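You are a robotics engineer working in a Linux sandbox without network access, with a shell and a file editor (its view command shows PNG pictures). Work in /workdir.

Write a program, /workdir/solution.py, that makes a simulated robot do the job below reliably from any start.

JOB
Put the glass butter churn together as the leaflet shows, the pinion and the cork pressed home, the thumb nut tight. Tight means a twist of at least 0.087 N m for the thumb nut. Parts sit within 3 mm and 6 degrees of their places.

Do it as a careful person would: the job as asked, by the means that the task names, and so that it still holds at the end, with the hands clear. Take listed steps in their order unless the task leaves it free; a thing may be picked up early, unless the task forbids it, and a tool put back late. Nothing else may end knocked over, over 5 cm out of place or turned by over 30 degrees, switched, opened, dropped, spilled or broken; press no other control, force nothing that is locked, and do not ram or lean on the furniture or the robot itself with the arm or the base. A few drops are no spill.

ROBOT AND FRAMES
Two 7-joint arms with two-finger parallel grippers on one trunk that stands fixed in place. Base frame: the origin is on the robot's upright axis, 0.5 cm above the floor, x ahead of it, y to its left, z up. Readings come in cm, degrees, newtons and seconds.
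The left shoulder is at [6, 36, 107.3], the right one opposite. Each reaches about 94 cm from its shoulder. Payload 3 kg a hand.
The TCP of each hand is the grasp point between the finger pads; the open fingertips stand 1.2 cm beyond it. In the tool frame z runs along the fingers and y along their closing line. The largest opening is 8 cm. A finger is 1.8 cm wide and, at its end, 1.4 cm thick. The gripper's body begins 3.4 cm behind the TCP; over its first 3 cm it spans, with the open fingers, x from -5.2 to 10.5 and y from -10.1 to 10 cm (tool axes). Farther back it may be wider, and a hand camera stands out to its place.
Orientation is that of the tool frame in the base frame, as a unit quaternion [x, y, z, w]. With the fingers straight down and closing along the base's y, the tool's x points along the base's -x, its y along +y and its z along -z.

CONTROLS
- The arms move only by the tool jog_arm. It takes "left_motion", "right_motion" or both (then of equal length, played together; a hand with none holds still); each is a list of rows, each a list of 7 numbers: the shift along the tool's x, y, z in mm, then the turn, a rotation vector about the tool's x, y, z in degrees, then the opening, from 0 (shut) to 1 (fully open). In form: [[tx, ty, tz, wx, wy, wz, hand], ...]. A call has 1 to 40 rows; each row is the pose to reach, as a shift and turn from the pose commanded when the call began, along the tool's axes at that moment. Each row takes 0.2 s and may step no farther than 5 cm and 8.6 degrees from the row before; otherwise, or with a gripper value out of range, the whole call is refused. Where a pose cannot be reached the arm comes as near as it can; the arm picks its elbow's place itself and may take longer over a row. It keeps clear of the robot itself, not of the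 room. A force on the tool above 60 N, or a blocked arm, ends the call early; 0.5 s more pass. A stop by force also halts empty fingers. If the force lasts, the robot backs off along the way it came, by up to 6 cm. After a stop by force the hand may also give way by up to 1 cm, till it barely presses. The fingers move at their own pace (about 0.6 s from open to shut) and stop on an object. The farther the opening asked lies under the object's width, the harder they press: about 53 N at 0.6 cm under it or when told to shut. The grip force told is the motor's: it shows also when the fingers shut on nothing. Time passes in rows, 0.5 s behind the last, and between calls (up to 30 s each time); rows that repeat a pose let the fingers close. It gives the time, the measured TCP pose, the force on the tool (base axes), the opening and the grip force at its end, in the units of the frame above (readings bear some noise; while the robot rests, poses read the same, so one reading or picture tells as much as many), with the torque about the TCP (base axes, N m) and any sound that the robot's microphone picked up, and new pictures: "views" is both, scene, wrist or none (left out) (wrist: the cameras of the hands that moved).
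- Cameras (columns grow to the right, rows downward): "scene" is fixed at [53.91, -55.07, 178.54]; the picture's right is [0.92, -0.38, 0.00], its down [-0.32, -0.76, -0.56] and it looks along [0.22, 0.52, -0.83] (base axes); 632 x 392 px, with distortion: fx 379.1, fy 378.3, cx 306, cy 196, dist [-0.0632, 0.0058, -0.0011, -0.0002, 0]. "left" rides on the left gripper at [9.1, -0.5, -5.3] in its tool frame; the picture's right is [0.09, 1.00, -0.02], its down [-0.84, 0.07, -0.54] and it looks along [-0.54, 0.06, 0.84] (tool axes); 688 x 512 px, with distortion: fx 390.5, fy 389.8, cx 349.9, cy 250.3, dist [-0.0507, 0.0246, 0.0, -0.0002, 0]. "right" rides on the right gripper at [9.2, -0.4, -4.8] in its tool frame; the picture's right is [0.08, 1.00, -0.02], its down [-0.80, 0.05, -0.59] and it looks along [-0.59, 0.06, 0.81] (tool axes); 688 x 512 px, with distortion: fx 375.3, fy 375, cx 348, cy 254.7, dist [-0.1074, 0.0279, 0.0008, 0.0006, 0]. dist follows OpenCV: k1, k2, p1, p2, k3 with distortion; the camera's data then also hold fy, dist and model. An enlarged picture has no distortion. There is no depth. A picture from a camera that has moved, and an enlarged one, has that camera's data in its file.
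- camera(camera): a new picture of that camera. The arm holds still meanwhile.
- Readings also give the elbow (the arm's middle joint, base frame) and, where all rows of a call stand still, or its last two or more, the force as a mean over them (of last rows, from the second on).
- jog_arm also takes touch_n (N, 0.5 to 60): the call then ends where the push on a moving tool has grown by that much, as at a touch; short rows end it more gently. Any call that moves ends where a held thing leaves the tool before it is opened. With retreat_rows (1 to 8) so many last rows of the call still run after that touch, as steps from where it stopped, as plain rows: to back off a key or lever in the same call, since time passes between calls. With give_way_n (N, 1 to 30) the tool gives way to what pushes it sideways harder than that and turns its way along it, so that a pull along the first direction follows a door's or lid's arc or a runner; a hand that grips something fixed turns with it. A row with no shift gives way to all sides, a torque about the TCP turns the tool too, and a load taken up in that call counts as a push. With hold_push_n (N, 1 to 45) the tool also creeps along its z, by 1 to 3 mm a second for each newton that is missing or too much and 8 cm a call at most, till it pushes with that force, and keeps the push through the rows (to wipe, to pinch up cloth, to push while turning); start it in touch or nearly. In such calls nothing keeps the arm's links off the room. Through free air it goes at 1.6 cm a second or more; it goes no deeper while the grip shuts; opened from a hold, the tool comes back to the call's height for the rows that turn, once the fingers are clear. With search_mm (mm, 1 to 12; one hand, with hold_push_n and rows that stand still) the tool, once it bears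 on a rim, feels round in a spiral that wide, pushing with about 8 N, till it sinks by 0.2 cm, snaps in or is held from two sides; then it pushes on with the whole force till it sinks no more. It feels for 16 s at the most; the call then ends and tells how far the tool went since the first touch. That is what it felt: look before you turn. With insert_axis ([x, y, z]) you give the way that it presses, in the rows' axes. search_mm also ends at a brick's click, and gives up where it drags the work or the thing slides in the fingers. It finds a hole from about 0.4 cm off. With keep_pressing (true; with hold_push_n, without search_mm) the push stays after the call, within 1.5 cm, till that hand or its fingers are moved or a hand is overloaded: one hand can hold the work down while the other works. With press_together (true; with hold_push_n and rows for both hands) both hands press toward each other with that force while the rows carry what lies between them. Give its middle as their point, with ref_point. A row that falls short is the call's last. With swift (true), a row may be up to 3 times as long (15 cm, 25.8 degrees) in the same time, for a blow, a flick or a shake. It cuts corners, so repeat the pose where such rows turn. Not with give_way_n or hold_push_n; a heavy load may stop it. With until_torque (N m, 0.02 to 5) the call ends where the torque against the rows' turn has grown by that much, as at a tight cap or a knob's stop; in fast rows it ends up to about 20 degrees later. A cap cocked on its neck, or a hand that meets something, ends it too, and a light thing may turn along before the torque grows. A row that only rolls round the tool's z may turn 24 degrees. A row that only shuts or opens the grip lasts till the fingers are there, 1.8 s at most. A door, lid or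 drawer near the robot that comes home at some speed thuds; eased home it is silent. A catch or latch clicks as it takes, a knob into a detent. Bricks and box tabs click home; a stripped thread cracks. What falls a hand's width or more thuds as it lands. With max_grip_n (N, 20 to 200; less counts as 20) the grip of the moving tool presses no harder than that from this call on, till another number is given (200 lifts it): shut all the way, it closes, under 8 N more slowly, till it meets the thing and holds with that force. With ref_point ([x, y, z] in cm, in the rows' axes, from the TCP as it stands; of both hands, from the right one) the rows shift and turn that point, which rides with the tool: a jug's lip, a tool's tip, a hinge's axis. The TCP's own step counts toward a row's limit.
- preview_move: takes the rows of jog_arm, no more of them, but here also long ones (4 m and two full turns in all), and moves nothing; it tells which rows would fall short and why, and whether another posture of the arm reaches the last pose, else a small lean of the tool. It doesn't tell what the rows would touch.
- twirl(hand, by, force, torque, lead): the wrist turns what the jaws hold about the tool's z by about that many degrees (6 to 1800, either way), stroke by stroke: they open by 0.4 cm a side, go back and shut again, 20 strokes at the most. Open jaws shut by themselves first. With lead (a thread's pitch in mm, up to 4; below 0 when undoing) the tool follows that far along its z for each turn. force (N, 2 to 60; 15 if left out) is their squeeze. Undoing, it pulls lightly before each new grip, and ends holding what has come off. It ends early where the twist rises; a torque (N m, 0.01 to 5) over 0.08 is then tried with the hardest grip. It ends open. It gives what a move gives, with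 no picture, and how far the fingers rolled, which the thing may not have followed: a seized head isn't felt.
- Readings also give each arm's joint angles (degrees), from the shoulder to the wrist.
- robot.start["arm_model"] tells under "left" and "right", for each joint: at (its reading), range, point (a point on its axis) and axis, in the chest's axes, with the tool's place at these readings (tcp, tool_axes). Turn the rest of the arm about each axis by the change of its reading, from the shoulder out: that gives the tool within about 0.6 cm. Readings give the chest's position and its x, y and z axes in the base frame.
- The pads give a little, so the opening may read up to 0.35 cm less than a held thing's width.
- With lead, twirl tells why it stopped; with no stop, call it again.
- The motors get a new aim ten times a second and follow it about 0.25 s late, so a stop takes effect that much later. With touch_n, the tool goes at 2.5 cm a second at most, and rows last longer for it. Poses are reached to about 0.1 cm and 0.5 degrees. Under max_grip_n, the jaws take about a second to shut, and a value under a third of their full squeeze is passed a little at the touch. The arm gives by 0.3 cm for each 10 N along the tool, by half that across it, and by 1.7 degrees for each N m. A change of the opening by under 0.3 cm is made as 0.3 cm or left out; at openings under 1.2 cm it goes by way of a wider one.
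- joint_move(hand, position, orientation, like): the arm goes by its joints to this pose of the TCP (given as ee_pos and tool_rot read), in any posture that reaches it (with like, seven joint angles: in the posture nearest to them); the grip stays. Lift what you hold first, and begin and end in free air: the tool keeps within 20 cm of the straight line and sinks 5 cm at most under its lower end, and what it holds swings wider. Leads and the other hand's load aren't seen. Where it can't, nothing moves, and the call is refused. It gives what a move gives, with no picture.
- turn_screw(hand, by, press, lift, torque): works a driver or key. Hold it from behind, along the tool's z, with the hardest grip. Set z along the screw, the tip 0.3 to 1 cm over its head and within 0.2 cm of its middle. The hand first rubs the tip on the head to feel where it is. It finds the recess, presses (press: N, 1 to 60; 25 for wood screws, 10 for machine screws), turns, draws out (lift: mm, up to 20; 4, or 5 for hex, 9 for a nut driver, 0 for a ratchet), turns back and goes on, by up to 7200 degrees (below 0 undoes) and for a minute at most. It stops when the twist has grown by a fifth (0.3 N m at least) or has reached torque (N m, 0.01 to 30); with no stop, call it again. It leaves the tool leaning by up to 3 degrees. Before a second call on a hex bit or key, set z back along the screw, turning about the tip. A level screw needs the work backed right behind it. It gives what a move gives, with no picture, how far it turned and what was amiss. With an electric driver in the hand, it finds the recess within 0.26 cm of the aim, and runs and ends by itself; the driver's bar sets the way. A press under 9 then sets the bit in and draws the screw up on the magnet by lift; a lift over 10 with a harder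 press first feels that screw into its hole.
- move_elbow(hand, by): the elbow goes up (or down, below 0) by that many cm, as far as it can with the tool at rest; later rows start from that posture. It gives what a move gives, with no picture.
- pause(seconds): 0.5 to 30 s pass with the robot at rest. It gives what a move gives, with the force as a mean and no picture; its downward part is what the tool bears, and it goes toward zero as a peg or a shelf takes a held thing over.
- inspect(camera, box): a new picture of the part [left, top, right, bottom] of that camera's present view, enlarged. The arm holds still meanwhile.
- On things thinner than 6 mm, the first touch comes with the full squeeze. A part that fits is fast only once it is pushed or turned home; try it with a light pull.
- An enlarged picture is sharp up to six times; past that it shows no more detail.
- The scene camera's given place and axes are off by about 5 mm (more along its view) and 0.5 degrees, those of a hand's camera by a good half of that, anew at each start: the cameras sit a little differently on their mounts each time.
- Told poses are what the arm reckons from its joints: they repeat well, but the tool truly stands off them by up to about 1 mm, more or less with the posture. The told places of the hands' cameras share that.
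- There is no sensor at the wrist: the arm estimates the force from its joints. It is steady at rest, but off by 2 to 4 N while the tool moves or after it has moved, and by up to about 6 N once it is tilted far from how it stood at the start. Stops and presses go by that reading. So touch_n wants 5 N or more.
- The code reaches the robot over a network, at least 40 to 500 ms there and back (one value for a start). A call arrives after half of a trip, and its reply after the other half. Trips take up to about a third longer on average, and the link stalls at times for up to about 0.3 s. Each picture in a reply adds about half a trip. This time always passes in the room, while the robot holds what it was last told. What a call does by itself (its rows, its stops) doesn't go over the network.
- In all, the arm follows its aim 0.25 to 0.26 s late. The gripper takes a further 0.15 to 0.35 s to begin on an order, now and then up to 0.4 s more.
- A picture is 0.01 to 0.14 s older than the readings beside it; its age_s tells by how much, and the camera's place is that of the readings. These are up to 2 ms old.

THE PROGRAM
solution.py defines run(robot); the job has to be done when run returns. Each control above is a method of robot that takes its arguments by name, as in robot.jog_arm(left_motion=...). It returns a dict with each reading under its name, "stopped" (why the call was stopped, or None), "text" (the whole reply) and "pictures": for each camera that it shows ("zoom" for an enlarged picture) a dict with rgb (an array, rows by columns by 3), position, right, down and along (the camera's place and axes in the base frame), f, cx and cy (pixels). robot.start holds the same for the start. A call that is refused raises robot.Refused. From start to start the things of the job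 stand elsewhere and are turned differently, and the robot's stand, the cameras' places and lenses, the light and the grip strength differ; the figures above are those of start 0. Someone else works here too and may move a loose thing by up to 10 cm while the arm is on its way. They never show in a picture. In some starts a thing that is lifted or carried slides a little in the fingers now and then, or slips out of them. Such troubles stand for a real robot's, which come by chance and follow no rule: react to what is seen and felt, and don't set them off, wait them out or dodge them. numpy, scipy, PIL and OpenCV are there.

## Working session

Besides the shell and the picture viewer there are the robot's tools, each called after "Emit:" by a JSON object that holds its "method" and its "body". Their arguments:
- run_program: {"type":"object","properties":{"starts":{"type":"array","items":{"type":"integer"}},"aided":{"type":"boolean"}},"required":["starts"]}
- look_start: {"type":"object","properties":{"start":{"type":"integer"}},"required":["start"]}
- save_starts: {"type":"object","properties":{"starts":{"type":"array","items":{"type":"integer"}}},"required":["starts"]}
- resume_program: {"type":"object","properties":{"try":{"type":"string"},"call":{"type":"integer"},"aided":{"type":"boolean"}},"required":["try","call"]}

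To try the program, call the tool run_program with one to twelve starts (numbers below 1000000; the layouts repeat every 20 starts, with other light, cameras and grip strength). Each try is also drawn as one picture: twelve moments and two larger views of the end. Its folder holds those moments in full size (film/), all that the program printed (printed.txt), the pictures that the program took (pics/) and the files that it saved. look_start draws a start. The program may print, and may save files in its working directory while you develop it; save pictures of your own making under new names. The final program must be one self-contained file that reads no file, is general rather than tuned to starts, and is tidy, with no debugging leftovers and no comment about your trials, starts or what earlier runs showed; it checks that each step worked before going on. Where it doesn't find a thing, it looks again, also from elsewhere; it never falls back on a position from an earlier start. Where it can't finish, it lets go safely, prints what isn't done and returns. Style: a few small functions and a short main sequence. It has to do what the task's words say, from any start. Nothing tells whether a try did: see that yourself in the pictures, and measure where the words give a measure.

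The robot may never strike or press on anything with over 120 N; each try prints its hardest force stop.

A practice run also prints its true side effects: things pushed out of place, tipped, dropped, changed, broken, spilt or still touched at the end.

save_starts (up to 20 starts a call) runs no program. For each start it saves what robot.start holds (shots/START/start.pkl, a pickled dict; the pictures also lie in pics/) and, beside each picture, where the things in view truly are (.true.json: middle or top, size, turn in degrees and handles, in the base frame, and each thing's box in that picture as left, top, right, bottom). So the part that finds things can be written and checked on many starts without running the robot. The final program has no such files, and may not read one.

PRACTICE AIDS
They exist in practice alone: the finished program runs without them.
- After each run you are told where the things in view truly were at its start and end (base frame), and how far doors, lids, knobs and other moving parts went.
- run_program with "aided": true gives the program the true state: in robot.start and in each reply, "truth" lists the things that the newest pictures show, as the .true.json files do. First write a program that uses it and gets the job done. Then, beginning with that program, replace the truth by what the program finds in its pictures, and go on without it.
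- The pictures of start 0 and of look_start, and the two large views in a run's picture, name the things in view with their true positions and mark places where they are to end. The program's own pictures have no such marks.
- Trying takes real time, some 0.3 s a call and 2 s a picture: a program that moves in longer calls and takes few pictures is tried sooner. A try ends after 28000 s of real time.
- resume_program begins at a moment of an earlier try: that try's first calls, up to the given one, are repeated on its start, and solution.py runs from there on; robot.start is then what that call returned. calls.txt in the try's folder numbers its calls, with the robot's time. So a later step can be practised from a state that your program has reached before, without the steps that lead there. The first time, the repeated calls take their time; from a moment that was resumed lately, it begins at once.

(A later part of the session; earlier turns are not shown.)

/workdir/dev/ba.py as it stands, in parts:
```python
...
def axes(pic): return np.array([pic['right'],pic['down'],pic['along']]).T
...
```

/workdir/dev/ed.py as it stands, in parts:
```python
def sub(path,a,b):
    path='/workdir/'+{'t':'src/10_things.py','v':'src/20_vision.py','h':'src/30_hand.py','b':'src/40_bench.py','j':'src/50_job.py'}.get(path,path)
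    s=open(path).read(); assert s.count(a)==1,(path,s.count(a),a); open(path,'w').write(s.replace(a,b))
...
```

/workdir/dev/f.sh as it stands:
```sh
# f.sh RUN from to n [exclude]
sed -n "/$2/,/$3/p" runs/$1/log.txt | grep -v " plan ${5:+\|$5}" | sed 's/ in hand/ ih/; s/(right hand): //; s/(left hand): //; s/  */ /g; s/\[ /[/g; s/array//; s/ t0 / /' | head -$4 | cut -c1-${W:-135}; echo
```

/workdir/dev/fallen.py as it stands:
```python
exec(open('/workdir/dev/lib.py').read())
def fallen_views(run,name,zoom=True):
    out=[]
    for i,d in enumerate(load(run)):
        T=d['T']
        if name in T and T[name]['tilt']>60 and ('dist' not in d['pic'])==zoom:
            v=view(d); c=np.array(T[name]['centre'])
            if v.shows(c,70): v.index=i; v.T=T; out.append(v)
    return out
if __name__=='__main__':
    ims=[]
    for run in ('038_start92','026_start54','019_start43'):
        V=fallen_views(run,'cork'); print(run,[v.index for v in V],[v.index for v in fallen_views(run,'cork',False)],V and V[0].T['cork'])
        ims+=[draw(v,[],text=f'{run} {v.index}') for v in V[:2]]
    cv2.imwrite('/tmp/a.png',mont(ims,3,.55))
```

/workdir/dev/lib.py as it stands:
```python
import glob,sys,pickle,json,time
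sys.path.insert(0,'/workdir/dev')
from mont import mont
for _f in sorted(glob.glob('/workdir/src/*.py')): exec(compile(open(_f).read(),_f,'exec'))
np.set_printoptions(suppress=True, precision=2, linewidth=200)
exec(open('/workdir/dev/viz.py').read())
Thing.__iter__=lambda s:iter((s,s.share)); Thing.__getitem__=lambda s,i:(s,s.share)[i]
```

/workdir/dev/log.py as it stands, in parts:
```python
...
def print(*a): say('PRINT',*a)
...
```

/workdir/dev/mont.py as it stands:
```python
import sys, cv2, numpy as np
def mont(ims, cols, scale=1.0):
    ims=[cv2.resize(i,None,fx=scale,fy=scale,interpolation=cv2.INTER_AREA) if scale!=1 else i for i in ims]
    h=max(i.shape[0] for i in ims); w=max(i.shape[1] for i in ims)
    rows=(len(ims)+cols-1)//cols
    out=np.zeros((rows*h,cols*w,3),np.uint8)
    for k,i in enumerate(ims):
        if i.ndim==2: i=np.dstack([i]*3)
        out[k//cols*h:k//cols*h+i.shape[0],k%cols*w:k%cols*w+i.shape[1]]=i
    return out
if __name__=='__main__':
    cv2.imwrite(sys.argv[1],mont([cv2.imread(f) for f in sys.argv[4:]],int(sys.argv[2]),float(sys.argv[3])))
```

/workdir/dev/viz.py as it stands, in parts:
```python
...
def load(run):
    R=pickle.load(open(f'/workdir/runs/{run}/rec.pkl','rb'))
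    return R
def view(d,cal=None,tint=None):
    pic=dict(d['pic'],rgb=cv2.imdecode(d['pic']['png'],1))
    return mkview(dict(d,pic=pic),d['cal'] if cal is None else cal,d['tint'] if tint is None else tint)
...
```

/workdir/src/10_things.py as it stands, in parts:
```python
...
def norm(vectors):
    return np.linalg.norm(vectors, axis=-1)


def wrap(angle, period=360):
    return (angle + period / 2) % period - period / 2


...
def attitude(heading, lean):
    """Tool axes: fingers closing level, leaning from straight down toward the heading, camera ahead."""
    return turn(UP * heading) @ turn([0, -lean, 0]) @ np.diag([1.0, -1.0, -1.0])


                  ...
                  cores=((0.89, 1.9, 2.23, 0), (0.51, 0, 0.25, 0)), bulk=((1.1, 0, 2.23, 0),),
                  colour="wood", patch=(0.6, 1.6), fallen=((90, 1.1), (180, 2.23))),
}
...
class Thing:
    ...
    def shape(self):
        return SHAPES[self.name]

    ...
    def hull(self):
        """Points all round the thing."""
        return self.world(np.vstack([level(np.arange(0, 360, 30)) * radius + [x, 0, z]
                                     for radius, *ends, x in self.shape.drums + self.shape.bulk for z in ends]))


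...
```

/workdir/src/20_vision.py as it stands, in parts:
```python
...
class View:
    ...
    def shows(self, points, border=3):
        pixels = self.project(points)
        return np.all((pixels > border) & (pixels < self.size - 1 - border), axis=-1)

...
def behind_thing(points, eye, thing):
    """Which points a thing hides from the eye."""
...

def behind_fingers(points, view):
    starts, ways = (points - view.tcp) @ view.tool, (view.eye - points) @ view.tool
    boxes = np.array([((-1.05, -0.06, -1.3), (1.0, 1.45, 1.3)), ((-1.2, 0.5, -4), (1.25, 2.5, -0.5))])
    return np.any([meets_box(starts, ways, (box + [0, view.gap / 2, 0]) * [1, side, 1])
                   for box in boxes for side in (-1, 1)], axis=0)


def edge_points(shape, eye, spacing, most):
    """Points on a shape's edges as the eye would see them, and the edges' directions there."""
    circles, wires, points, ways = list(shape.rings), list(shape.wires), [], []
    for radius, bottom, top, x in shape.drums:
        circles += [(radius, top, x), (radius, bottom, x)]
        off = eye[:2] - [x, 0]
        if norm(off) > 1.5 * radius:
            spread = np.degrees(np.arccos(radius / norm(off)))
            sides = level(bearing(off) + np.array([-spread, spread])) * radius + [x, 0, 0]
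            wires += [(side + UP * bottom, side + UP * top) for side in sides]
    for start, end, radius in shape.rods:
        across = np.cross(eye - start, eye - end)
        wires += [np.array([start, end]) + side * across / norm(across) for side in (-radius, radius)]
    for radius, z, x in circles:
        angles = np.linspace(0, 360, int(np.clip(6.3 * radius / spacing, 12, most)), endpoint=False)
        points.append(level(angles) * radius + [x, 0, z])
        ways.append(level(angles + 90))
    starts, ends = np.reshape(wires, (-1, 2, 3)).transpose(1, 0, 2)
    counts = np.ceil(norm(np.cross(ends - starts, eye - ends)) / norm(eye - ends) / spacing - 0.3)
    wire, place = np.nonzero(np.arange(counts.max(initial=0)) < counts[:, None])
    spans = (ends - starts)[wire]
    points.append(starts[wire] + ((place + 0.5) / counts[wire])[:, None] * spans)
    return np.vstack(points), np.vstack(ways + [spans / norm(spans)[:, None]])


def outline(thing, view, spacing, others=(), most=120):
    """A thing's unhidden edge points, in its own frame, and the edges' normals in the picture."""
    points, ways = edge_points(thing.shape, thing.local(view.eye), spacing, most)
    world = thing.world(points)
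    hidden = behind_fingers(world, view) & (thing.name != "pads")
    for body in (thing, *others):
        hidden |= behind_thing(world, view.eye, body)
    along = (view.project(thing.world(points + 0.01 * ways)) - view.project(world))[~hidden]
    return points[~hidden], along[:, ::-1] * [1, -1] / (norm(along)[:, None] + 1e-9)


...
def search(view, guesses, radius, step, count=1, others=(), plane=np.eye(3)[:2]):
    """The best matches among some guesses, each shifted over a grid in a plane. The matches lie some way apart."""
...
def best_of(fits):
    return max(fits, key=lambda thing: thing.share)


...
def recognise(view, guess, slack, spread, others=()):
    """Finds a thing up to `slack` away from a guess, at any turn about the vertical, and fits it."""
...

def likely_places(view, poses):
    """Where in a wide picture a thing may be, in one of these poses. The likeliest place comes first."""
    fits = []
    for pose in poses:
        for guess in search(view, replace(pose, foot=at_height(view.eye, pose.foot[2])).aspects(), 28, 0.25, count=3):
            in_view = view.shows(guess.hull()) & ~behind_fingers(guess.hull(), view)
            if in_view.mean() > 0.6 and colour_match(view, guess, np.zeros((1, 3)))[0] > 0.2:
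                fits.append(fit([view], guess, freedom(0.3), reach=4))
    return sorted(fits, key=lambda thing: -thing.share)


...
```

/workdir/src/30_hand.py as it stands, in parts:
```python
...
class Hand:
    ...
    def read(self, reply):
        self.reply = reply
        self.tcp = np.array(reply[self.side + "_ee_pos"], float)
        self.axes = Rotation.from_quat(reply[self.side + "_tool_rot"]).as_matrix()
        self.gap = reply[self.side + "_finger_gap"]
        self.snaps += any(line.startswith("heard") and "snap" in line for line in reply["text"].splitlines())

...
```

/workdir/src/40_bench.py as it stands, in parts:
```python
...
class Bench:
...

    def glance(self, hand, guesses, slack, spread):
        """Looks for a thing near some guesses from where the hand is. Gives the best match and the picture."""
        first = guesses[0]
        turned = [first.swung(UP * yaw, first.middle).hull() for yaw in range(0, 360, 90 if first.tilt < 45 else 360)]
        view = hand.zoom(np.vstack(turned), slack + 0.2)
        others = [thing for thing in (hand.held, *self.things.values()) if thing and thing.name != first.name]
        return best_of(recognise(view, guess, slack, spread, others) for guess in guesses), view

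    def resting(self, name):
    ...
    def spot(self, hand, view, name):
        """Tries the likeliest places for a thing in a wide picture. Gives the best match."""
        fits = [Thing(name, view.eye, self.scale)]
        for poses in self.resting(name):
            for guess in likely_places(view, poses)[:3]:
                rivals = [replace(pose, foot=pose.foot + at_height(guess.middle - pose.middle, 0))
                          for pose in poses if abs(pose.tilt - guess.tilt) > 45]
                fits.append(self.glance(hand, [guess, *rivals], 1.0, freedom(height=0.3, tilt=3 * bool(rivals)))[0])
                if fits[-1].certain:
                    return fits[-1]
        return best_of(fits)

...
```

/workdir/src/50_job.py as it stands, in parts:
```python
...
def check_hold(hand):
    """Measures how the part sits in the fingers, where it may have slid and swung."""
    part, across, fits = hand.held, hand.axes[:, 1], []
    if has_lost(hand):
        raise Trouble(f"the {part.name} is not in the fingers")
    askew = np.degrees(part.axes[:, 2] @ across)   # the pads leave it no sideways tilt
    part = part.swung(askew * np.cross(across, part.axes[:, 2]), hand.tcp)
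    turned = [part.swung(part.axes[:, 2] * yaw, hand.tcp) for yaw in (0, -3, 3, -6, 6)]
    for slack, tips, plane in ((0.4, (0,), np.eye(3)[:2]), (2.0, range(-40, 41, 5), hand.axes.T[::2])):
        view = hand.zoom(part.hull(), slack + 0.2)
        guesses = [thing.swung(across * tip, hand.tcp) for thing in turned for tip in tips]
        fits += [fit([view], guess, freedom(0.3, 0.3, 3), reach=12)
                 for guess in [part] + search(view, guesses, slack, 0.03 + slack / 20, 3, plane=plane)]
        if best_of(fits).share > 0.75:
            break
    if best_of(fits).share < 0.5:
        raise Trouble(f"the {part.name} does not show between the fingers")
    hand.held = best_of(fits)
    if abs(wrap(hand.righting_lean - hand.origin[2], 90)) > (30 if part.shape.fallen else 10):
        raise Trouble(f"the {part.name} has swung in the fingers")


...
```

```bash
cd /workdir && W=170 bash dev/f.sh 039_start90 "install *washer" "could not find" 40; echo; W=170 bash dev/f.sh 039_start94 "496 .*test drop" "580 " 40
```

```text
 312 #234 > install washer
 312 #234 is_seated False 
 312 #234 > pick washer -0.23 35
 320 #238 glance washer[77.99 -36.39 87.23] y45 t1.2 ERR[-0.01 -0.09 0.23] y-149 t7 v72 (washer q1.00)
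 321 #240 glance washer[78.03 -36.37 87.25] y45 t5.9 ERR[0.03 -0.07 0.25] y-149 t7 v73 (washer q1.00)
 321 #240 examine washer[77.98 -36.39 87.16] y41 t5.4 ERR[-0.02 -0.09 0.16] y-153 t7 
 326 #244 settle 0.07 2
 329 #247 PRINT trouble: the washer has swung in the fingers
 329 #247 > recover 
 329 #247 > put_down washer[77.98 -36.39 87.16] y41 t5.4 ERR[-0.12 -0.09 -2.04] y-166 t18 -0.23 35
 330 #248 settle 0.07 0
 334 #249 jog {'touch_n'} row 14 touch [77.83 -36.33 87.94] f [1.3, -0.2, 1.0] gap 1.77
 334 #249 lower 0.10 
 340 #254 rest_at [56.99 -36. 110.14] [-113.3, 45.7, 116.6, 142.8, -70.1, 41.0, -132.6] None
 340 #254 > install washer
 340 #254 is_seated False 
 340 #254 > pick washer -0.26 35
 345 #257 glance washer[78.08 -36.31 87.13] y53 t1.0 ERR[0.08 -0.01 0.43] y-151 t18 v75 (washer q0.90)
 347 #259 glance washer[78.08 -36.32 87.2 ] y52 t1.6 ERR[0.08 -0.02 0.5 ] y-152 t18 v76 (washer q0.83)
 347 #259 examine washer[78.02 -36.36 87.13] y53 t13.9 ERR[0.02 -0.06 0.43] y-151 t18 
 350 #261 settle 0.07 0
 353 #264 PRINT trouble: the washer has swung in the fingers
 353 #264 > recover 
 353 #264 > put_down washer[78.02 -36.36 87.13] y53 t13.9 ERR[-0.08 -0.16 -2.07] y-149 t18 -0.26 35
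 354 #265 settle 0.07 0
 357 #266 jog {'touch_n'} row 13 touch [78.1 -36.27 87.93] f [0.0, -1.1, 2.1] gap 1.77
 357 #266 lower 0.16 
 363 #271 rest_at [57.01 -36.02 110.07] [-113.3, 45.5, 116.6, 142.8, -70.3, 41.0, -132.6] None
 363 #271 > install washer
 363 #271 is_seated False 
 363 #271 > pick washer -0.23 35
 368 #274 glance washer[78.22 -36.37 86.8 ] y64 t0.5 ERR[-0.08 -0.37 1. ] y-125 t58 v78 (washer q0.35) true [78.3, -36.0, 87.0] t58
 368 #274 PRINT trouble: the washer is not where it was
 368 #274 > recover washer
 371 #276 rest_at [57.01 -36. 110.13] [-113.5, 45.6, 116.5, 142.9, -70.5, 40.5, -132.4] None
 371 #276 > scan washer
 374 #279 glance washer[78.19 -36.32 87.02] y45 t0.0 ERR[-0.11 -0.32 1.22] y-144 t58 v80 (washer q0.47) true [78.3, -36.0, 87.0] t58
 374 #280 glance washer[86.56 -48.77 87.11] y45 t0.0 ERR[8.26 -12.77 1.31] y-144 t58 v81 (washer q0.39) true [78.3, -36.0, 87.0] t58
 374 #281 glance washer[86.79 -49.08 86.06] y45 t0.0 ERR[8.49 -13.08 0.26] y-144 t58 v82 (washer q0.44) true [78.3, -36.0, 87.0] t58
 374 #282 glance washer[78.23 -36.21 84.98] y45 t0.0 ERR[-0.07 -0.21 -0.82] y-144 t58 v83 (washer q0.59) true [78.3, -36.0, 87.0] t58


 496 #372 PRINT test drop
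 496 #372 PRINT trouble: dropped
 496 #372 > recover 
 509 #377 rest_at [56.94 -36.02 109.77] [-113.9, 44.8, 116.5, 143.2, -70.7, 39.8, -132.2] None
 509 #377 > scan cork
 516 #380 glance cork[58.76 -10.43 85.93] y45 t1.8 ERR[0.16 -0.03 0.73] y12 t60 v98 (cork q0.48) true [58.6, -10.4, 86.9] t60
 516 #381 glance cork[58.77 -10.4 85.82] y45 t2.5 ERR[0.17 -0. 0.62] y12 t60 v99 (cork q0.44) true [58.6, -10.4, 86.9] t60
 516 #382 glance cork[58.6 -11.96 86.71] y164 t85.0 ERR[0.2 -0.57 -0.1 ] t60 v100 (cork q0.43) true [58.6, -10.4, 86.9] t60
 516 #383 glance cork[58.83 -10.29 84.92] y45 t3.2 ERR[0.23 0.11 -0.28] y12 t60 v101 (cork q0.49) true [58.6, -10.4, 86.9] t60
 516 #384 glance cork[63.56 8.63 84.74] y45 t0.3 ERR[4.96 19.03 -0.46] y12 t60 v102 (cork q0.11) true [58.6, -10.4, 86.9] t60
 516 #385 glance cork[58.82 -10.29 84.88] y45 t2.7 ERR[0.22 0.11 -0.32] y12 t60 v103 (cork q0.50) true [58.6, -10.4, 86.9] t60
 516 #386 glance cork[58.59 -11.92 99.46] y135 t176.3 ERR[0.02 -1.46 11.54] t60 v104 (cork q0.47) true [58.6, -10.4, 86.9] t60
 516 #387 glance cork[58.6 -11.92 99.42] y135 t177.1 ERR[0.02 -1.47 11.51] t60 v105 (cork q0.46) true [58.6, -10.4, 86.9] t60
 516 #388 glance cork[58.12 0.72 99.09] y87 t89.6 ERR[0.53 11.08 12.2 ] t60 v106 (cork q0.49) true [58.6, -10.4, 86.9] t60
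 526 #391 glance cork[58.78 -10.38 85.86] y45 t4.2 ERR[0.18 0.02 0.66] y12 t60 v108 (cork q0.53) true [58.6, -10.4, 86.9] t60
 526 #392 glance cork[60.07 9.92 87.86] y135 t179.1 ERR[1.48 20.3 -0.06] t60 v109 (cork q0.70)
 526 #393 glance cork[62.88 8.57 85.84] y45 t0.1 ERR[4.28 18.97 0.64] y12 t60 v110 (cork q0.16) true [58.6, -10.4, 86.9] t60
 526 #394 glance cork[58.77 -10.25 84.77] y45 t3.4 ERR[0.17 0.15 -0.43] y12 t60 v111 (cork q0.48) true [58.6, -10.4, 86.9] t60
 526 #395 glance cork[58.77 -10.24 84.83] y45 t3.7 ERR[0.17 0.16 -0.37] y12 t60 v112 (cork q0.47) true [58.6, -10.4, 86.9] t60
 526 #396 glance cork[58.78 -10.25 84.85] y45 t3.7 ERR[0.18 0.15 -0.35] y12 t60 v113 (cork q0.49) true [58.6, -10.4, 86.9] t60
 526 #397 glance cork[58.71 -12.45 99.5 ] y135 t176.9 ERR[0.16 -2.02 11.58] t60 v114 (cork q0.45) true [58.6, -10.4, 86.9] t60
 526 #398 glance cork[58.21 0.1 99.23] y88 t89.6 ERR[0.63 10.47 12.33] t60 v115 (cork q0.52) true [58.6, -10.4, 86.9] t60
 526 #399 glance cork[58.76 -12.45 97.1 ] y45 t4.6 ERR[0.16 -2.05 11.9 ] y12 t60 v116 (cork q0.43) true [58.6, -10.4, 86.9] t60
 526 #399 > install cork
 526 #399 is_seated False 
 526 #399 fallen_grip 32.97 -63.38 -25 
 526 #399 > lay_ready cork
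 526 #399 fallen_grip 11.56 41.62 50 
 526 #399 > pick cork 41.62 50
 541 #403 glance cork[59.82 8.92 87.86] y135 t179.1 ERR[1.23 19.3 -0.06] t60 v117 (cork q0.00) true [58.6, -10.4, 86.9] t60
 541 #403 PRINT trouble: the cork is not where it was
 541 #403 > recover cork
 546 #406 rest_at [56.94 -36.03 109.78] [-113.9, 44.7, 116.5, 143.2, -70.5, 39.7, -132.5] None
 546 #406 > scan cork
 551 #409 glance cork[78.41 11.65 87.89] y135 t178.7 ERR[19.83 22.03 -0.03] t60 v119 (cork q0.55) true [58.6, -10.4, 86.9] t60
 551 #410 glance cork[77.3 12.27 86.84] y21 t88.2 ERR[19.1 21.73 -0.02] t60 v120 (cork q0.55) true [58.6, -10.4, 86.9] t60
 551 #411 glance cork[77.07 12.77 86.85] y21 t88.1 ERR[18.86 22.23 -0.02] t60 v121 (cork q0.57) true [58.6, -10.4, 86.9] t60
 551 #412 glance cork[63.85 8.55 86.78] y135 t180.0 ERR[5.25 18.95 -1.14] t60 v122 (cork q0.00) true [58.6, -10.4, 86.9] t60
 551 #413 glance cork[77.75 13.01 85.76] y21 t88.1 ERR[19.54 22.48 -1.11] t60 v123 (cork q0.58) true [58.6, -10.4, 86.9] t60
 551 #414 glance cork[78.07 12.56 85.75] y21 t88.3 ERR[19.87 22.02 -1.12] t60 v124 (cork q0.61)
```

```bash
cd /workdir && grep -n "washer" runs/039_start90/log.txt | head -5 | cut -c1-160; cat dev/show.py | head -40; python3 - <<'E'
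import pickle,numpy as np
F=pickle.load(open('runs/039_start90/fits.pkl','rb'))
for f in F:
    if f[0] in ([74],[77]):
        t=f[1]; print(f[0],t['name'],np.round(t['foot'],2),np.round(t['axes'][:,2],2),round(f[2],2))
E
python3 dev/show.py 039_start90 73 74 77 78
```

```text
107: 238 #172  > scan   pinion wheel washer nut cork
110: 240 #177   glance washer[ 77.93 -36.3   87.35] y45 t0.0 ERR[-0.07 -0.    0.35] y-149 t7 v57 (washer q0.93)
150: 312 #234 > install  washer
154: 312 #234  > pick   washer -0.23 35
155: 320 #238   glance washer[ 77.99 -36.39  87.23] y45 t1.2 ERR[-0.01 -0.09  0.23] y-149 t7 v72 (washer q1.00)
"""show.py run view... : draws the best fits on recorded views"""
exec(open('/workdir/dev/lib.py').read())
run=sys.argv[1]; R=load(run); F=pickle.load(open(f'/workdir/runs/{run}/fits.pkl','rb')); ims=[]
for a in sys.argv[2:]:
    i=int(a.rstrip('r')); f=[x for x in F if x[0]==[i]]
    if f and a[-1]!='r': b=max(f,key=lambda x:x[2]); ims.append(draw(view(R[i]),[Thing(**b[1])],[Thing(**o) for o in b[3]],f'{i} {b[1]["name"]} {b[2]:.2f}'))
    else: ims.append(draw(view(R[i]),[],text=str(i)))
n=len(ims); cv2.imwrite('/tmp/a.png',mont(ims,2 if n in(2,4) else 3 if n<10 else 4,.7 if n<5 else .6 if n<10 else .5))
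[74] washer [ 77.95 -36.38  89.48] [ 0.07 -0.03  1.  ] 0.42
[74] washer [ 78.1  -36.35  89.69] [0.18 0.21 0.96] 0.95
[74] washer [ 77.73 -36.76  89.73] [0.1  0.   0.99] 0.24
[74] washer [ 78.25 -36.6   89.57] [0.1  0.01 0.99] 0.14
[77] washer [ 78.06 -36.27  89.7 ] [0.18 0.21 0.96] 0.93
[77] washer [ 78.06 -36.27  89.7 ] [0.18 0.21 0.96] 0.93
[77] washer [ 78.15 -36.51  89.61] [0.2  0.01 0.98] 0.13
[77] washer [ 77.82 -35.97  89.7 ] [0.18 0.01 0.98] 0.11
```

View /tmp/a.png

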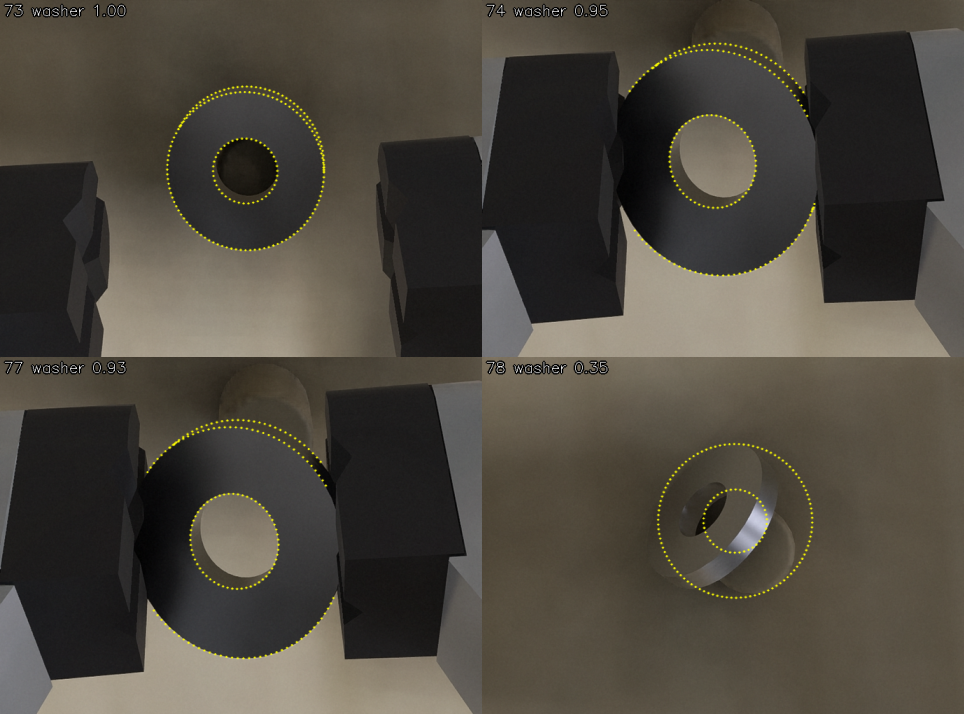

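```bash
cd /workdir && W=170 bash dev/f.sh 038_start90 "install *washer" "install *nut" 20; echo; grep -h "check_hold" runs/03[3-8]*/log.txt | python3 -c "
import sys,re,collections
D=collections.defaultdict(list)
for l in sys.stdin:
    m=re.search(r'check_hold\s+(\w+)\[.*?\] y\S+ t([\d.]+)',l)
    if m: D[m[1]].append(float(m[2]))
for k,v in D.items(): v=sorted(v); print(k,len(v),v[len(v)//2],v[-12:])
"; grep -h "examine washer" runs/0[23]*/log.txt | grep -o " t[0-9]* *$" | sort | uniq -c
```

```text
 218 #181 > install washer
 218 #181 is_seated False 
 218 #181 > pick washer -0.25 35
 227 #185 glance washer[78.01 -36.36 87.18] y-0 t1.2 ERR[0.01 -0.06 0.18] y166 t7 v55 (washer q1.00)
 229 #187 glance washer[78. -36.37 87.2 ] y-0 t6.1 ERR[0. -0.07 0.2 ] y166 t7 v56 (washer q1.00)
 229 #187 examine washer[77.99 -36.38 87.18] y-1 t6.7 ERR[-0.01 -0.08 0.18] y165 t7 
 232 #190 settle 0.07 1
 235 #193 check_hold washer[78.03 -36.28 89.71] y3 t5.6 ERR[0.03 -0.08 0.21] y160 t6 q0.92 v[57] gap 1.77 ih [-0.45 0.01 0.59]
 235 #193 > thread_on washer 25.32
 241 #197 glance wheel[77.94 -2.01 100.82] y18 t0.0 ERR[-0.06 -0.11 0.02] y0 v58 (wheel q0.86)
 241 #198 find_entry [77.95 -1.98 103.42] ('q0.99 v[59]', ([77.86, -1.97, 103.49]))
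 244 #201 check_hold washer[78.03 -1.88 108.11] y29 t4.3 ERR[0.03 0.02 0.21] y161 t5 q0.97 v[60] gap 1.77 ih [-0.45 -0.04 0.57]
 252 #209 settle 0.035 6
 255 #210 jog {'touch_n'} row 9 touch [77.97 -2.1 103.22] f [-0.2, 0.5, 2.3] gap 1.77
 256 #211 jog {'touch_n'} row 4 touch [77.96 -2.09 103.22] f [-0.2, 0.3, 2.2] gap 1.77
 256 #211 lower 0.46 
 263 #217 glance washer[77.95 -2.07 102.23] y28 t0.7 ERR[0.05 -0.07 0.13] y160 v61 (washer q1.00)
 263 #217 is_seated True SEAT washer [0.01 -0.07 0.2 ] 0.7
 263 #217 > install nut


paddle 79 0.5 [0.9, 1.1, 1.2, 1.7, 2.3, 2.9, 2.9, 3.1, 6.5, 7.2, 7.8, 8.0]
lid 92 0.4 [0.7, 0.7, 0.7, 0.7, 0.7, 0.9, 1.4, 1.4, 1.7, 2.5, 2.9, 3.5]
pinion 70 0.4 [0.7, 0.7, 0.7, 0.7, 0.7, 0.7, 0.7, 0.8, 0.8, 0.8, 0.9, 0.9]
wheel 99 0.6 [1.1, 1.2, 1.2, 1.3, 1.3, 1.3, 1.3, 1.3, 1.4, 1.4, 1.5, 3.0]
washer 87 0.5 [1.0, 1.1, 1.1, 1.1, 1.2, 1.2, 1.3, 1.3, 1.3, 4.3, 4.4, 5.6]
nut 67 1.0 [1.5, 1.5, 1.5, 1.6, 1.6, 1.6, 1.7, 1.8, 2.3, 2.8, 4.0, 5.4]
cork 60 0.3 [0.5, 0.5, 0.5, 0.5, 0.6, 0.6, 0.6, 0.6, 0.7, 0.7, 0.7, 1.1]
     54  t0 
      1  t18 
      2  t7 
      2  t8 
```

```bash
cd /workdir && python3 - <<'E'
import re,glob,collections,numpy as np
D=collections.defaultdict(lambda:[[],[]])
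for f in glob.glob('runs/03[6-9]*/log.txt'):
    for l in open(f):
        m=re.search(r'glance (\w+)\[.*?ERR\[(.*?)\].*\(\w+ q([\d.]+)\)',l)
        if m:
            e=np.array(m[2].split(),float); D[m[1]][int(np.linalg.norm(e[:2])>1.0)].append((float(m[3]),f[5:16]))
for k,(a,b) in D.items():
    print(k,len(a),'good lowest',[x[0] for x in sorted(a)[:22:2]],'| bad highest',len(b),[x[0] for x in sorted(b)[-6:]])
E
W=170 bash dev/f.sh 039_start93 "test drop" "116 " 30
```

```text
lid 242 good lowest [0.2, 0.29, 0.8, 0.81, 0.82, 0.82, 0.82, 0.83, 0.83, 0.83, 0.83] | bad highest 0 []
paddle 224 good lowest [0.3, 0.56, 0.59, 0.62, 0.62, 0.65, 0.66, 0.67, 0.68, 0.69, 0.74] | bad highest 33 [0.68, 0.69, 0.7, 0.71, 0.72, 0.73]
jar 62 good lowest [0.29, 0.39, 0.4, 0.43, 0.48, 0.55, 0.59, 0.6, 0.61, 0.61, 0.62] | bad highest 20 [0.33, 0.34, 0.36, 0.36, 0.38, 0.45]
pinion 148 good lowest [0.79, 0.81, 0.81, 0.82, 0.84, 0.85, 0.85, 0.85, 0.86, 0.86, 0.86] | bad highest 3 [0.18, 0.22, 0.46]
wheel 1473 good lowest [0.12, 0.24, 0.25, 0.27, 0.28, 0.28, 0.29, 0.3, 0.3, 0.3, 0.31] | bad highest 0 []
washer 107 good lowest [0.35, 0.47, 0.52, 0.58, 0.63, 0.9, 0.93, 0.94, 0.94, 0.95, 0.95] | bad highest 24 [0.35, 0.37, 0.38, 0.39, 0.44, 0.44]
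nut 98 good lowest [0.28, 0.91, 0.92, 0.94, 0.95, 0.95, 0.96, 0.96, 0.96, 0.96, 0.96] | bad highest 1 [0.44]
cork 111 good lowest [0.35, 0.43, 0.47, 0.48, 0.49, 0.49, 0.53, 0.57, 0.71, 0.71, 0.75] | bad highest 28 [0.56, 0.57, 0.58, 0.61, 0.7, 0.82]
 71 #71 PRINT test drop
 71 #71 PRINT trouble: dropped
 71 #71 > recover 
 81 #76 rest_at [57. 48.04 110.2 ] [-119.7, 53.9, 110.4, 139.7, -69.3, 42.8, -149.3] None
 81 #76 > scan paddle
 84 #79 glance paddle[85.47 43.61 88.21] y23 t90.5 ERR[-0.14 -0.09 0.45] t90 v39 (paddle q0.77)
 84 #80 glance paddle[89.56 33.88 88.19] y-157 t90.4 ERR[-1.76 3.81 0.43] t90 v40 (paddle q0.62)
 84 #81 glance paddle[90.44 32.91 88.7 ] y177 t90.2 ERR[2.38 3.39 0.98] t90 v41 (paddle q0.45) true [88.5, 36.9, 87.7] t90
 84 #82 glance paddle[86.08 43.77 87.23] y22 t89.4 ERR[0.38 0.03 -0.39] t90 v42 (paddle q0.86)
 84 #82 > install paddle
 84 #82 is_seated False 
 84 #82 fallen_grip 99 0 0 
 84 #82 > lay_ready paddle
 84 #82 fallen_grip 17.61 112.26 0 
 84 #82 > pick paddle 112.26 0
 105 #84 jog set() None row 13 (row 13: the arm is stretched; short by 0.9 cm and 3.0 degrees) [85.75 28.17 96.38] f [-4.2, -1.4, 1.4] gap 2.6
 106 #85 jog set() None : row 1 (row 1: the arm is stretched; short by 2.8 cm and 0.0 degrees) [85.75 28.15 96.42] f [-4.2, -1.4, 1.5] gap 2.6
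 106 #85 PRINT trouble: the left hand did not arrive: out of reach
 106 #85 > recover 
 110 #87 rest_at [57.02 48.03 110.2 ] [-119.7, 53.8, 110.4, 139.8, -69.7, 42.7, -148.6] None
 110 #87 > install paddle
 110 #87 is_seated False 
 110 #87 fallen_grip 99 0 0 
 110 #87 > lay_ready paddle
 110 #87 fallen_grip 17.61 112.26 0 
 110 #87 > pick paddle 112.26 0
 115 #89 jog set() None row 13 (row 13: the arm is stretched; short by 0.5 cm and 1.0 degrees) [85.56 31.52 97.1 ] f [-2.4, -0.1, 1.1] gap 2.6
 116 #90 jog set() None : row 1 (row 1: the arm is stretched; short by 2.4 cm and 0.0 degrees) [85.63 31.41 97.02] f [-1.5, -0.2, 0.7] gap 2.6
```

```bash
cd /workdir && W=150 bash dev/f.sh 039_start91 "test drop" "install *lid" 70 "rest_at\|settle"
```

```text
 73 #59 PRINT test drop
 73 #59 PRINT trouble: dropped
 73 #59 > recover 
 85 #64 > scan paddle
 87 #67 glance paddle[74.06 62.89 99.75] y-178 t90.1 ERR[-0.1 -0.05 0.43] t90 v31 (paddle q0.82)
 87 #68 glance paddle[73.69 75.15 99.82] y2 t90.2 ERR[0.05 -5.31 0.49] t90 v32 (paddle q0.62)
 87 #69 glance paddle[76.36 76.44 100.7 ] y9 t92.1 ERR[3.5 -3.95 1.09] t90 v33 (paddle q0.42) true [73.9, 71.7, 99.3] t90
 87 #70 glance paddle[74.06 62.85 99.82] y-177 t91.7 ERR[-0.1 -0.1 0.25] t90 v34 (paddle q0.87)
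 87 #70 > install paddle
 87 #70 is_seated False 
 87 #70 fallen_grip 11.66 91.69 -25 
 87 #70 > lay_ready paddle
 87 #70 fallen_grip 9.19 91.69 20 
 87 #70 > pick paddle 91.69 20
 110 #74 glance paddle[74.21 63.05 99.59] y-178 t90.5 ERR[0.04 0.11 0.21] t90 v35 (paddle q0.65)
 114 #77 glance paddle[74.2 63.1 99.52] y-178 t90.7 ERR[0.03 0.16 0.11] t90 v36 (paddle q0.77)
 114 #77 examine paddle[74.19 62.93 99.33] y-178 t90.3 ERR[0.03 -0.01 -0.01] t90 
 126 #89 check_hold paddle[74.01 62.92 99.57] y-178 t90.4 ERR[0.05 0.08 0.1 ] t90 q0.47 v[38] gap 0.7 ih [-15.34 -0. -5.25]
 126 #89 > put_down paddle[80.63 74.38 102.08] y-178 t90.3 ERR[6.67 11.54 2.63] t90 207.22 0
 137 #93 lower -0.75 
 147 #98 > scan paddle
 151 #101 glance paddle[77.49 72.95 100.43] y-60 t91.7 ERR[0.21 0.05 0.86] t90 v40 (paddle q0.77)
 151 #102 glance paddle[66.42 66.9 100.43] y120 t91.0 ERR[4.51 2.4 0.98] t90 v41 (paddle q0.56) true [69.6, 68.7, 99.3] t90
 151 #103 glance paddle[66.15 67.01 100.02] y119 t92.1 ERR[4.34 2.33 0.41] t90 v42 (paddle q0.71)
 151 #104 glance paddle[77.31 72.77 99.61] y-63 t89.8 ERR[-0.08 0.05 0.34] t90 v43 (paddle q0.76)
 151 #105 glance paddle[66.35 67.12 99.55] y117 t89.8 ERR[4.54 2.44 0.28] t90 v44 (paddle q0.58) true [69.6, 68.7, 99.3] t90
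 151 #106 glance paddle[66.35 67.12 99.67] y118 t90.4 ERR[4.55 2.43 0.31] t90 v45 (paddle q0.72)
 151 #106 fallen_grip -0.43 208.68 -25 
 151 #106 > pick paddle 208.68 -25
 178 #110 glance paddle[76.4 73.25 100.44] y-56 t92.3 ERR[-0.6 -0.14 0.78] t90 v46 (paddle q0.39) true [69.6, 68.7, 99.3] t90
 178 #110 PRINT trouble: the paddle is not where it was
 178 #110 > recover paddle
 186 #113 > scan paddle
 190 #116 glance paddle[77.14 72.68 100.04] y-61 t91.6 ERR[-0.24 -0.04 0.5 ] t90 v48 (paddle q0.81)
 190 #117 glance paddle[66.21 67.04 99.85] y117 t89.3 ERR[4.4 2.36 0.66] t90 v49 (paddle q0.60)
 190 #118 glance paddle[66.22 67.03 99.6 ] y116 t88.9 ERR[4.41 2.34 0.46] t90 v50 (paddle q0.68)
 190 #119 glance paddle[77.16 72.67 99.74] y-62 t91.1 ERR[-0.23 -0.05 0.27] t90 v51 (paddle q0.80)
 190 #120 glance paddle[66.23 67.04 99.55] y116 t88.7 ERR[4.41 2.36 0.45] t90 v52 (paddle q0.60)
 190 #121 glance paddle[66.22 67.04 99.52] y116 t88.7 ERR[4.41 2.35 0.42] t90 v53 (paddle q0.73)
 190 #121 > install paddle
 190 #121 is_seated False 
 190 #121 fallen_grip -0.43 207.37 -25 
 190 #121 > pick paddle 207.37 -25
 217 #125 glance paddle[77.51 72.79 99.98] y-58 t94.0 ERR[0.15 0.04 0.08] t90 v54 (paddle q0.62)
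 217 #125 PRINT trouble: the paddle is not where it was
 217 #125 > recover paddle
 226 #128 > scan paddle
 230 #131 glance paddle[77.09 72.69 100.22] y-60 t92.2 ERR[-0.22 -0.16 0.59] t90 v56 (paddle q0.75)
 230 #132 glance paddle[66.16 67.06 99.91] y117 t89.7 ERR[4.36 2.35 0.66] t90 v57 (paddle q0.57) true [69.6, 68.7, 99.3] t90
 230 #133 glance paddle[76.45 74.33 100.43] y-56 t90.3 ERR[-0.46 0.79 1.08] t90 v58 (paddle q0.30) true [69.6, 68.7, 99.3] t90
 230 #134 glance paddle[77.14 72.66 99.73] y-61 t91.5 ERR[-0.25 -0.06 0.21] t90 v59 (paddle q0.79)
 230 #135 glance paddle[66.21 67.05 99.47] y115 t88.3 ERR[4.4 2.36 0.43] t90 v60 (paddle q0.60)
 230 #136 glance paddle[75.04 75.83 99.34] y-50 t88.7 ERR[-1.14 1.34 0.24] t90 v61 (paddle q0.34) true [69.6, 68.7, 99.3] t90
 230 #136 > install paddle
 230 #136 is_seated False 
 230 #136 fallen_grip -0.43 207.30 -25 
 230 #136 > pick paddle 207.30 -25
 257 #140 glance paddle[77.32 72.6 99.39] y-63 t90.0 ERR[-0.09 -0.08 0.1 ] t90 v62 (paddle q0.86)
 260 #143 glance paddle[77.21 72.6 99.41] y-63 t90.0 ERR[-0.19 -0.09 0.11] t90 v63 (paddle q0.93)
 260 #143 examine paddle[77.35 72.66 99.4 ] y-63 t90.2 ERR[-0.05 -0.03 0.08] t90 
 268 #149 check_hold paddle[77.36 72.84 101.55] y-64 t89.1 ERR[0.07 0.03 0.09] t89 q0.89 v[64] gap 0.7 ih [-14.61 -0.03 7.08]
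 268 #149 > thread_on paddle -20.94
 279 #153 glance jar[68.24 12.3 96.64] y45 t0.0 ERR[-0.06 0.1 0.14] y-177 v65 (jar q0.78)
 279 #153 find_entry [68.24 12.3 100.11] ('q0.78 v[65]', ([68.3 , 12.2 , 99.98]))
 281 #155 check_hold paddle[68.78 12.38 111.4 ] y30 t1.6 ERR[0.08 0.18 0.3 ] y-0 t3 q0.94 v[66] gap 0.7 ih [-14.41 -0.19 7.38]
 296 #164 jog {'touch_n'} row 15 touch [68.17 12.12 113.92] f [0.8, 3.1, -1.1] gap 0.7
 296 #164 lower 0.03 
 300 #169 glance paddle[68.23 12.21 97.75] y30 t0.2 ERR[-0.17 0.11 0.15] y0 v67 (paddle q0.89)
 300 #169 is_seated True SEAT paddle [-0.01 -0.09 0.04] 0.2
 300 #169 > install lid
```

```bash
cd /workdir && grep -H "glance cork" runs/03[6-9]*/log.txt | grep -E "q0\.(7[0-9]|8[0-2])" | tr -s ' ' | cut -c1-170; cat dev/fallen_test.py; cat dev/ed.py
```

```text
runs/036_start80/log.txt: 891 #500 glance cork[ 75.52 -18.33 84.31] y0 t0.3 ERR[0.02 0.07 0.01] y125 t0 v128 (cork q0.82)
runs/038_start78/log.txt: 915 #701 glance cork[73.35 -6.63 84.77] y0 t0.3 ERR[ 0.05 -0.03 -0.03] y-155 t0 v190 (cork q0.82)
runs/038_start87/log.txt: 814 #600 glance cork[ 79.66 -14.76 87.84] y0 t0.0 ERR[-0.34 0.14 0.74] y24 t6 v160 (cork q0.80)
runs/038_start87/log.txt: 858 #630 glance cork[ 80.01 -15.11 87. ] y2 t4.7 ERR[-0.09 -0.01 0.3 ] y70 t4 v166 (cork q0.81)
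runs/038_start87/log.txt: 875 #642 glance cork[ 80.47 -15.13 86.97] y4 t2.4 ERR[-0.03 0.07 0.17] y70 t4 v168 (cork q0.82)
runs/038_start92/log.txt: 670 #514 glance cork[69.21 4.26 94.85] y0 t0.0 ERR[ 0.31 18.46 0.05] y-70 t90 v130 (cork q0.82)
runs/039_start91/log.txt: 580 #371 glance cork[ 70.17 -12.44 98.95] y139 t90.3 ERR[-0.04 -0.05 0.24] t90 v113 (cork q0.71)
runs/039_start91/log.txt: 580 #372 glance cork[ 70.17 -12.45 98.96] y139 t90.3 ERR[-0.04 -0.05 0.25] t90 v114 (cork q0.71)
runs/039_start91/log.txt: 580 #373 glance cork[ 70.16 -12.45 98.99] y139 t90.3 ERR[-0.06 -0.06 0.29] t90 v115 (cork q0.70)
runs/039_start91/log.txt: 580 #374 glance cork[ 70.22 -12.42 98.78] y139 t90.0 ERR[ 0. -0.02 0.08] t90 v116 (cork q0.71)
runs/039_start91/log.txt: 580 #376 glance cork[ 70.21 -12.43 98.8 ] y139 t90.1 ERR[-0. -0.03 0.1 ] t90 v118 (cork q0.72)
runs/039_start91/log.txt: 634 #406 glance cork[ 71.85 -25.61 98.91] y-81 t90.2 ERR[-0.02 -0.09 0.2 ] t90 v126 (cork q0.75)
runs/039_start91/log.txt: 634 #407 glance cork[ 71.86 -25.6 98.91] y-81 t90.2 ERR[-0.02 -0.08 0.21] t90 v127 (cork q0.77)
runs/039_start91/log.txt: 634 #408 glance cork[ 71.85 -25.61 98.91] y-81 t90.1 ERR[-0.02 -0.08 0.21] t90 v128 (cork q0.78)
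runs/039_start91/log.txt: 634 #409 glance cork[ 71.89 -25.6 98.75] y-81 t89.9 ERR[ 0.01 -0.07 0.05] t90 v129 (cork q0.76)
runs/039_start91/log.txt: 634 #410 glance cork[ 71.88 -25.6 98.76] y-81 t89.9 ERR[-0. -0.08 0.06] t90 v130 (cork q0.79)
runs/039_start94/log.txt: 526 #392 glance cork[60.07 9.92 87.86] y135 t179.1 ERR[ 1.48 20.3 -0.06] t60 v109 (cork q0.70)
exec(open('/workdir/dev/fallen.py').read().split('if __name')[0])
ims=[]
for run,name in (('038_start92','cork'),('026_start54','cork'),('019_start43','cork'),('036_start78','paddle'),('021_start51','paddle')):
    W=fallen_views(run,name,False); Z=fallen_views(run,name)
    if not W: print(run,'none'); continue
    T=W[0].T; j=true_thing('jar',T); c=np.array(T[name]['centre'])
    b=object.__new__(Bench); b.things={name:0}; b.fitted=[]; b.counter=j.foot[2]; b.scale=j.scale; poses=b.resting(name)[0]
    print(run,T[name]['tilt'],end=' wide: '); t0=time.time()
    for v in W[:5]:
        G=likely_places(v,poses); k=[i for i,g in enumerate(G) if norm((g.middle-c)[:2])<1.5]
        print(k[:1],[round(G[i].tilt) for i in k[:1]],end=' ')
        if v is W[0] and name=='paddle': t,q=recognise(v,G[0],1,freedom(height=.3,tilt=3)); ims.append(draw(v,[t],text=f'{q:.2f}'))
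    print(round((time.time()-t0)/len(W[:5]),1),'s')
    for v in Z[:5]:
        F=[recognise(v,replace(p,foot=p.foot+at_height(c-p.middle,0)),1,freedom(height=.3,tilt=3)) for p in poses]; t,q=best_of(F)
        print('   ',v.index,np.round([f[1] for f in F],2),t.world(UP*(1.115 if name=='cork' else 8.2))-c,round(t.tilt))
        if v is Z[0]: ims.append(draw(v,[t],text=f'{q:.2f}'))
cv2.imwrite('/tmp/a.png',mont(ims[:6],3,.55))
def sub(path,a,b):
    path='/workdir/'+{'t':'src/10_things.py','v':'src/20_vision.py','h':'src/30_hand.py','b':'src/40_bench.py','j':'src/50_job.py'}.get(path,path)
    s=open(path).read(); assert s.count(a)==1,(path,s.count(a),a); open(path,'w').write(s.replace(a,b))
def setdef(path,name,text):
    """replace a top-level or method def by name"""
    import re
    path='/workdir/'+{'t':'src/10_things.py','v':'src/20_vision.py','h':'src/30_hand.py','b':'src/40_bench.py','j':'src/50_job.py'}.get(path,path)
    L=open(path).read().split('\n'); i=[k for k,l in enumerate(L) if re.match(r'\s*def '+name+r'\(',l)]; assert len(i)==1,(name,i); i=i[0]
    ind=len(L[i])-len(L[i].lstrip()); j=i+1
    while j<len(L) and (not L[j].strip() or len(L[j])-len(L[j].lstrip())>ind): j+=1
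    while not L[j-1].strip(): j-=1
    L[i:j]=text.strip('\n').split('\n') if text.strip() else []
    open(path,'w').write('\n'.join(L))
```

```bash
cd /workdir && cp -r src src_039 && python3 - <<'E'
exec(open('dev/ed.py').read())
sub('j','''    if abs(wrap(hand.righting_lean - hand.origin[2], 90)) > (30 if part.shape.fallen else 10):
        raise''','''    taken, *grip = hand.origin
    if norm(attitude(*grip) @ hand.hold.axes[:, 2] - taken.axes[:, 2]) > np.radians(10 if part.shape.turns else 30):
        raise''')
sub('t','''fallen=((90, 1.1), (180, 2.23))),''','''fallen=((90, 1.1), (59, 0.62), (180, 2.23)), least_share=0.64),''')
sub('v','''def edge_points(''','''def behind_any(points, view, things):
    hidden = behind_fingers(points, view) & (things[0].name != "pads")
    return hidden | np.any([behind_thing(points, view.eye, thing) for thing in things], axis=0)


def edge_points(''')
sub('v','''    hidden = behind_fingers(world, view) & (thing.name != "pads")
    for body in (thing, *others):
        hidden |= behind_thing(world, view.eye, body)
''','''    hidden = behind_things(world, view, (thing, *others)) | behind_fingers(world, view) & (thing.name != "pads")
''')
sub('v','''def behind_any(points, view, things):
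    hidden = behind_fingers(points, view) & (things[0].name != "pads")
    return hidden | np.any([behind_thing(points, view.eye, thing) for thing in things], axis=0)


''','')
sub('v','''def behind_fingers(''','''def behind_things(points, view, things):
    return np.any([behind_thing(points, view.eye, thing) for thing in things], axis=0)


def behind_fingers(''')
sub('v','def likely_places(view, poses):','def likely_places(view, poses, others):')
sub('v','''            in_view = view.shows(guess.hull()) & ~behind_fingers(guess.hull(), view)
''','''            hull = guess.hull()
            in_view = view.shows(hull) & ~behind_fingers(hull, view) & ~behind_things(hull, view, others)
''')
sub('b','''        others = [thing for thing in (hand.held, *self.things.values()) if thing and thing.name != first.name]
        return best_of(recognise(view, guess, slack, spread, others) for guess in guesses), view
''','''        return best_of(recognise(view, guess, slack, spread, self.all_but(first.name)) for guess in guesses), view
''')
sub('b','''    def glance(''','''    def all_but(self, name):
        return [thing for thing in (self.working.held, *self.things.values()) if thing and thing.name != name]

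    def glance(''')
sub('b','likely_places(view, poses)[:3]','likely_places(view, poses, self.all_but(name))[:3]')
sub('b','if abs(pose.tilt - guess.tilt) > 45]','if abs(pose.tilt - guess.tilt) > 20]')
E
cat dev/lib.py; cat dev/fallen.py | head -30
```

```text
import glob,sys,pickle,json,time
sys.path.insert(0,'/workdir/dev')
from mont import mont
for _f in sorted(glob.glob('/workdir/src/*.py')): exec(compile(open(_f).read(),_f,'exec'))
np.set_printoptions(suppress=True, precision=2, linewidth=200)
exec(open('/workdir/dev/viz.py').read())
Thing.__iter__=lambda s:iter((s,s.share)); Thing.__getitem__=lambda s,i:(s,s.share)[i]
exec(open('/workdir/dev/lib.py').read())
def fallen_views(run,name,zoom=True):
    out=[]
    for i,d in enumerate(load(run)):
        T=d['T']
        if name in T and T[name]['tilt']>60 and ('dist' not in d['pic'])==zoom:
            v=view(d); c=np.array(T[name]['centre'])
            if v.shows(c,70): v.index=i; v.T=T; out.append(v)
    return out
if __name__=='__main__':
    ims=[]
    for run in ('038_start92','026_start54','019_start43'):
        V=fallen_views(run,'cork'); print(run,[v.index for v in V],[v.index for v in fallen_views(run,'cork',False)],V and V[0].T['cork'])
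        ims+=[draw(v,[],text=f'{run} {v.index}') for v in V[:2]]
    cv2.imwrite('/tmp/a.png',mont(ims,3,.55))
```

```bash
cd /workdir && sed -i "s/\['tilt'\]>60/['tilt']>50/" dev/fallen.py && sed -i "s/(('038_start92','cork'),/(('039_start94','cork'),('039_start91','cork'),('038_start92','cork'),/; s/,('036_start78','paddle'),('021_start51','paddle'))/)/; s/likely_places(v,poses)/likely_places(v,poses,[])/; s/Z\[:5\]/Z[:3]/" dev/fallen_test.py && python3 dev/fallen_test.py
```

```text
039_start94 60 wide: [0] [0] [0] [0] [] [] 1.7 s
    98 [0.47 0.38 0.88 0.39] [ 0.08 -0.01  0.1 ] 62
    99 [0.43 0.37 0.88 0.4 ] [ 0.09 -0.    0.1 ] 62
    100 [0.53 0.4  0.88 0.39] [ 0.08 -0.    0.09] 62
039_start91 90 wide: [0] [0] [] [] 1.7 s
    113 [0.5  0.73 0.55 0.36] [-0.   -0.03  0.09] 90
    114 [0.52 0.72 0.52 0.37] [ 0.   -0.03  0.09] 90
    115 [0.53 0.7  0.53 0.38] [-0.01 -0.04  0.13] 90
038_start92 90 wide: [1] [59] [2] [0] [1] [0] [0] [0] [0] [59] 1.6 s
    129 [0.56 0.73 0.6  0.48] [-0.07 -0.12 -0.09] 90
    133 [0.51 0.79 0.56 0.44] [-0.09 -0.15 -0.17] 90
    136 [0.53 0.75 0.55 0.5 ] [-0.09 -0.16 -0.17] 90
026_start54 90 wide: [0] [0] [0] [0] [1] [90] [0] [0] 1.6 s
    131 [0.66 0.89 0.47 0.54] [-0.04 -0.09  0.18] 91
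    134 [0.59 0.9  0.49 0.53] [-0.04 -0.09  0.19] 91
    138 [0.59 0.88 0.51 0.49] [-0.08 -0.08  0.22] 91
019_start43 180 wide: [0] [180] [] [] [] [] [] [] [] [] 1.5 s
    311 [0.77 0.48 0.73 0.92] [-0.03  0.07  0.01] 180
    313 [0.74 0.43 0.71 0.91] [-0.    0.03 -0.11] 180
    314 [0.6  0.42 0.61 0.95] [ 0.01 -0.06 -0.09] 179
```

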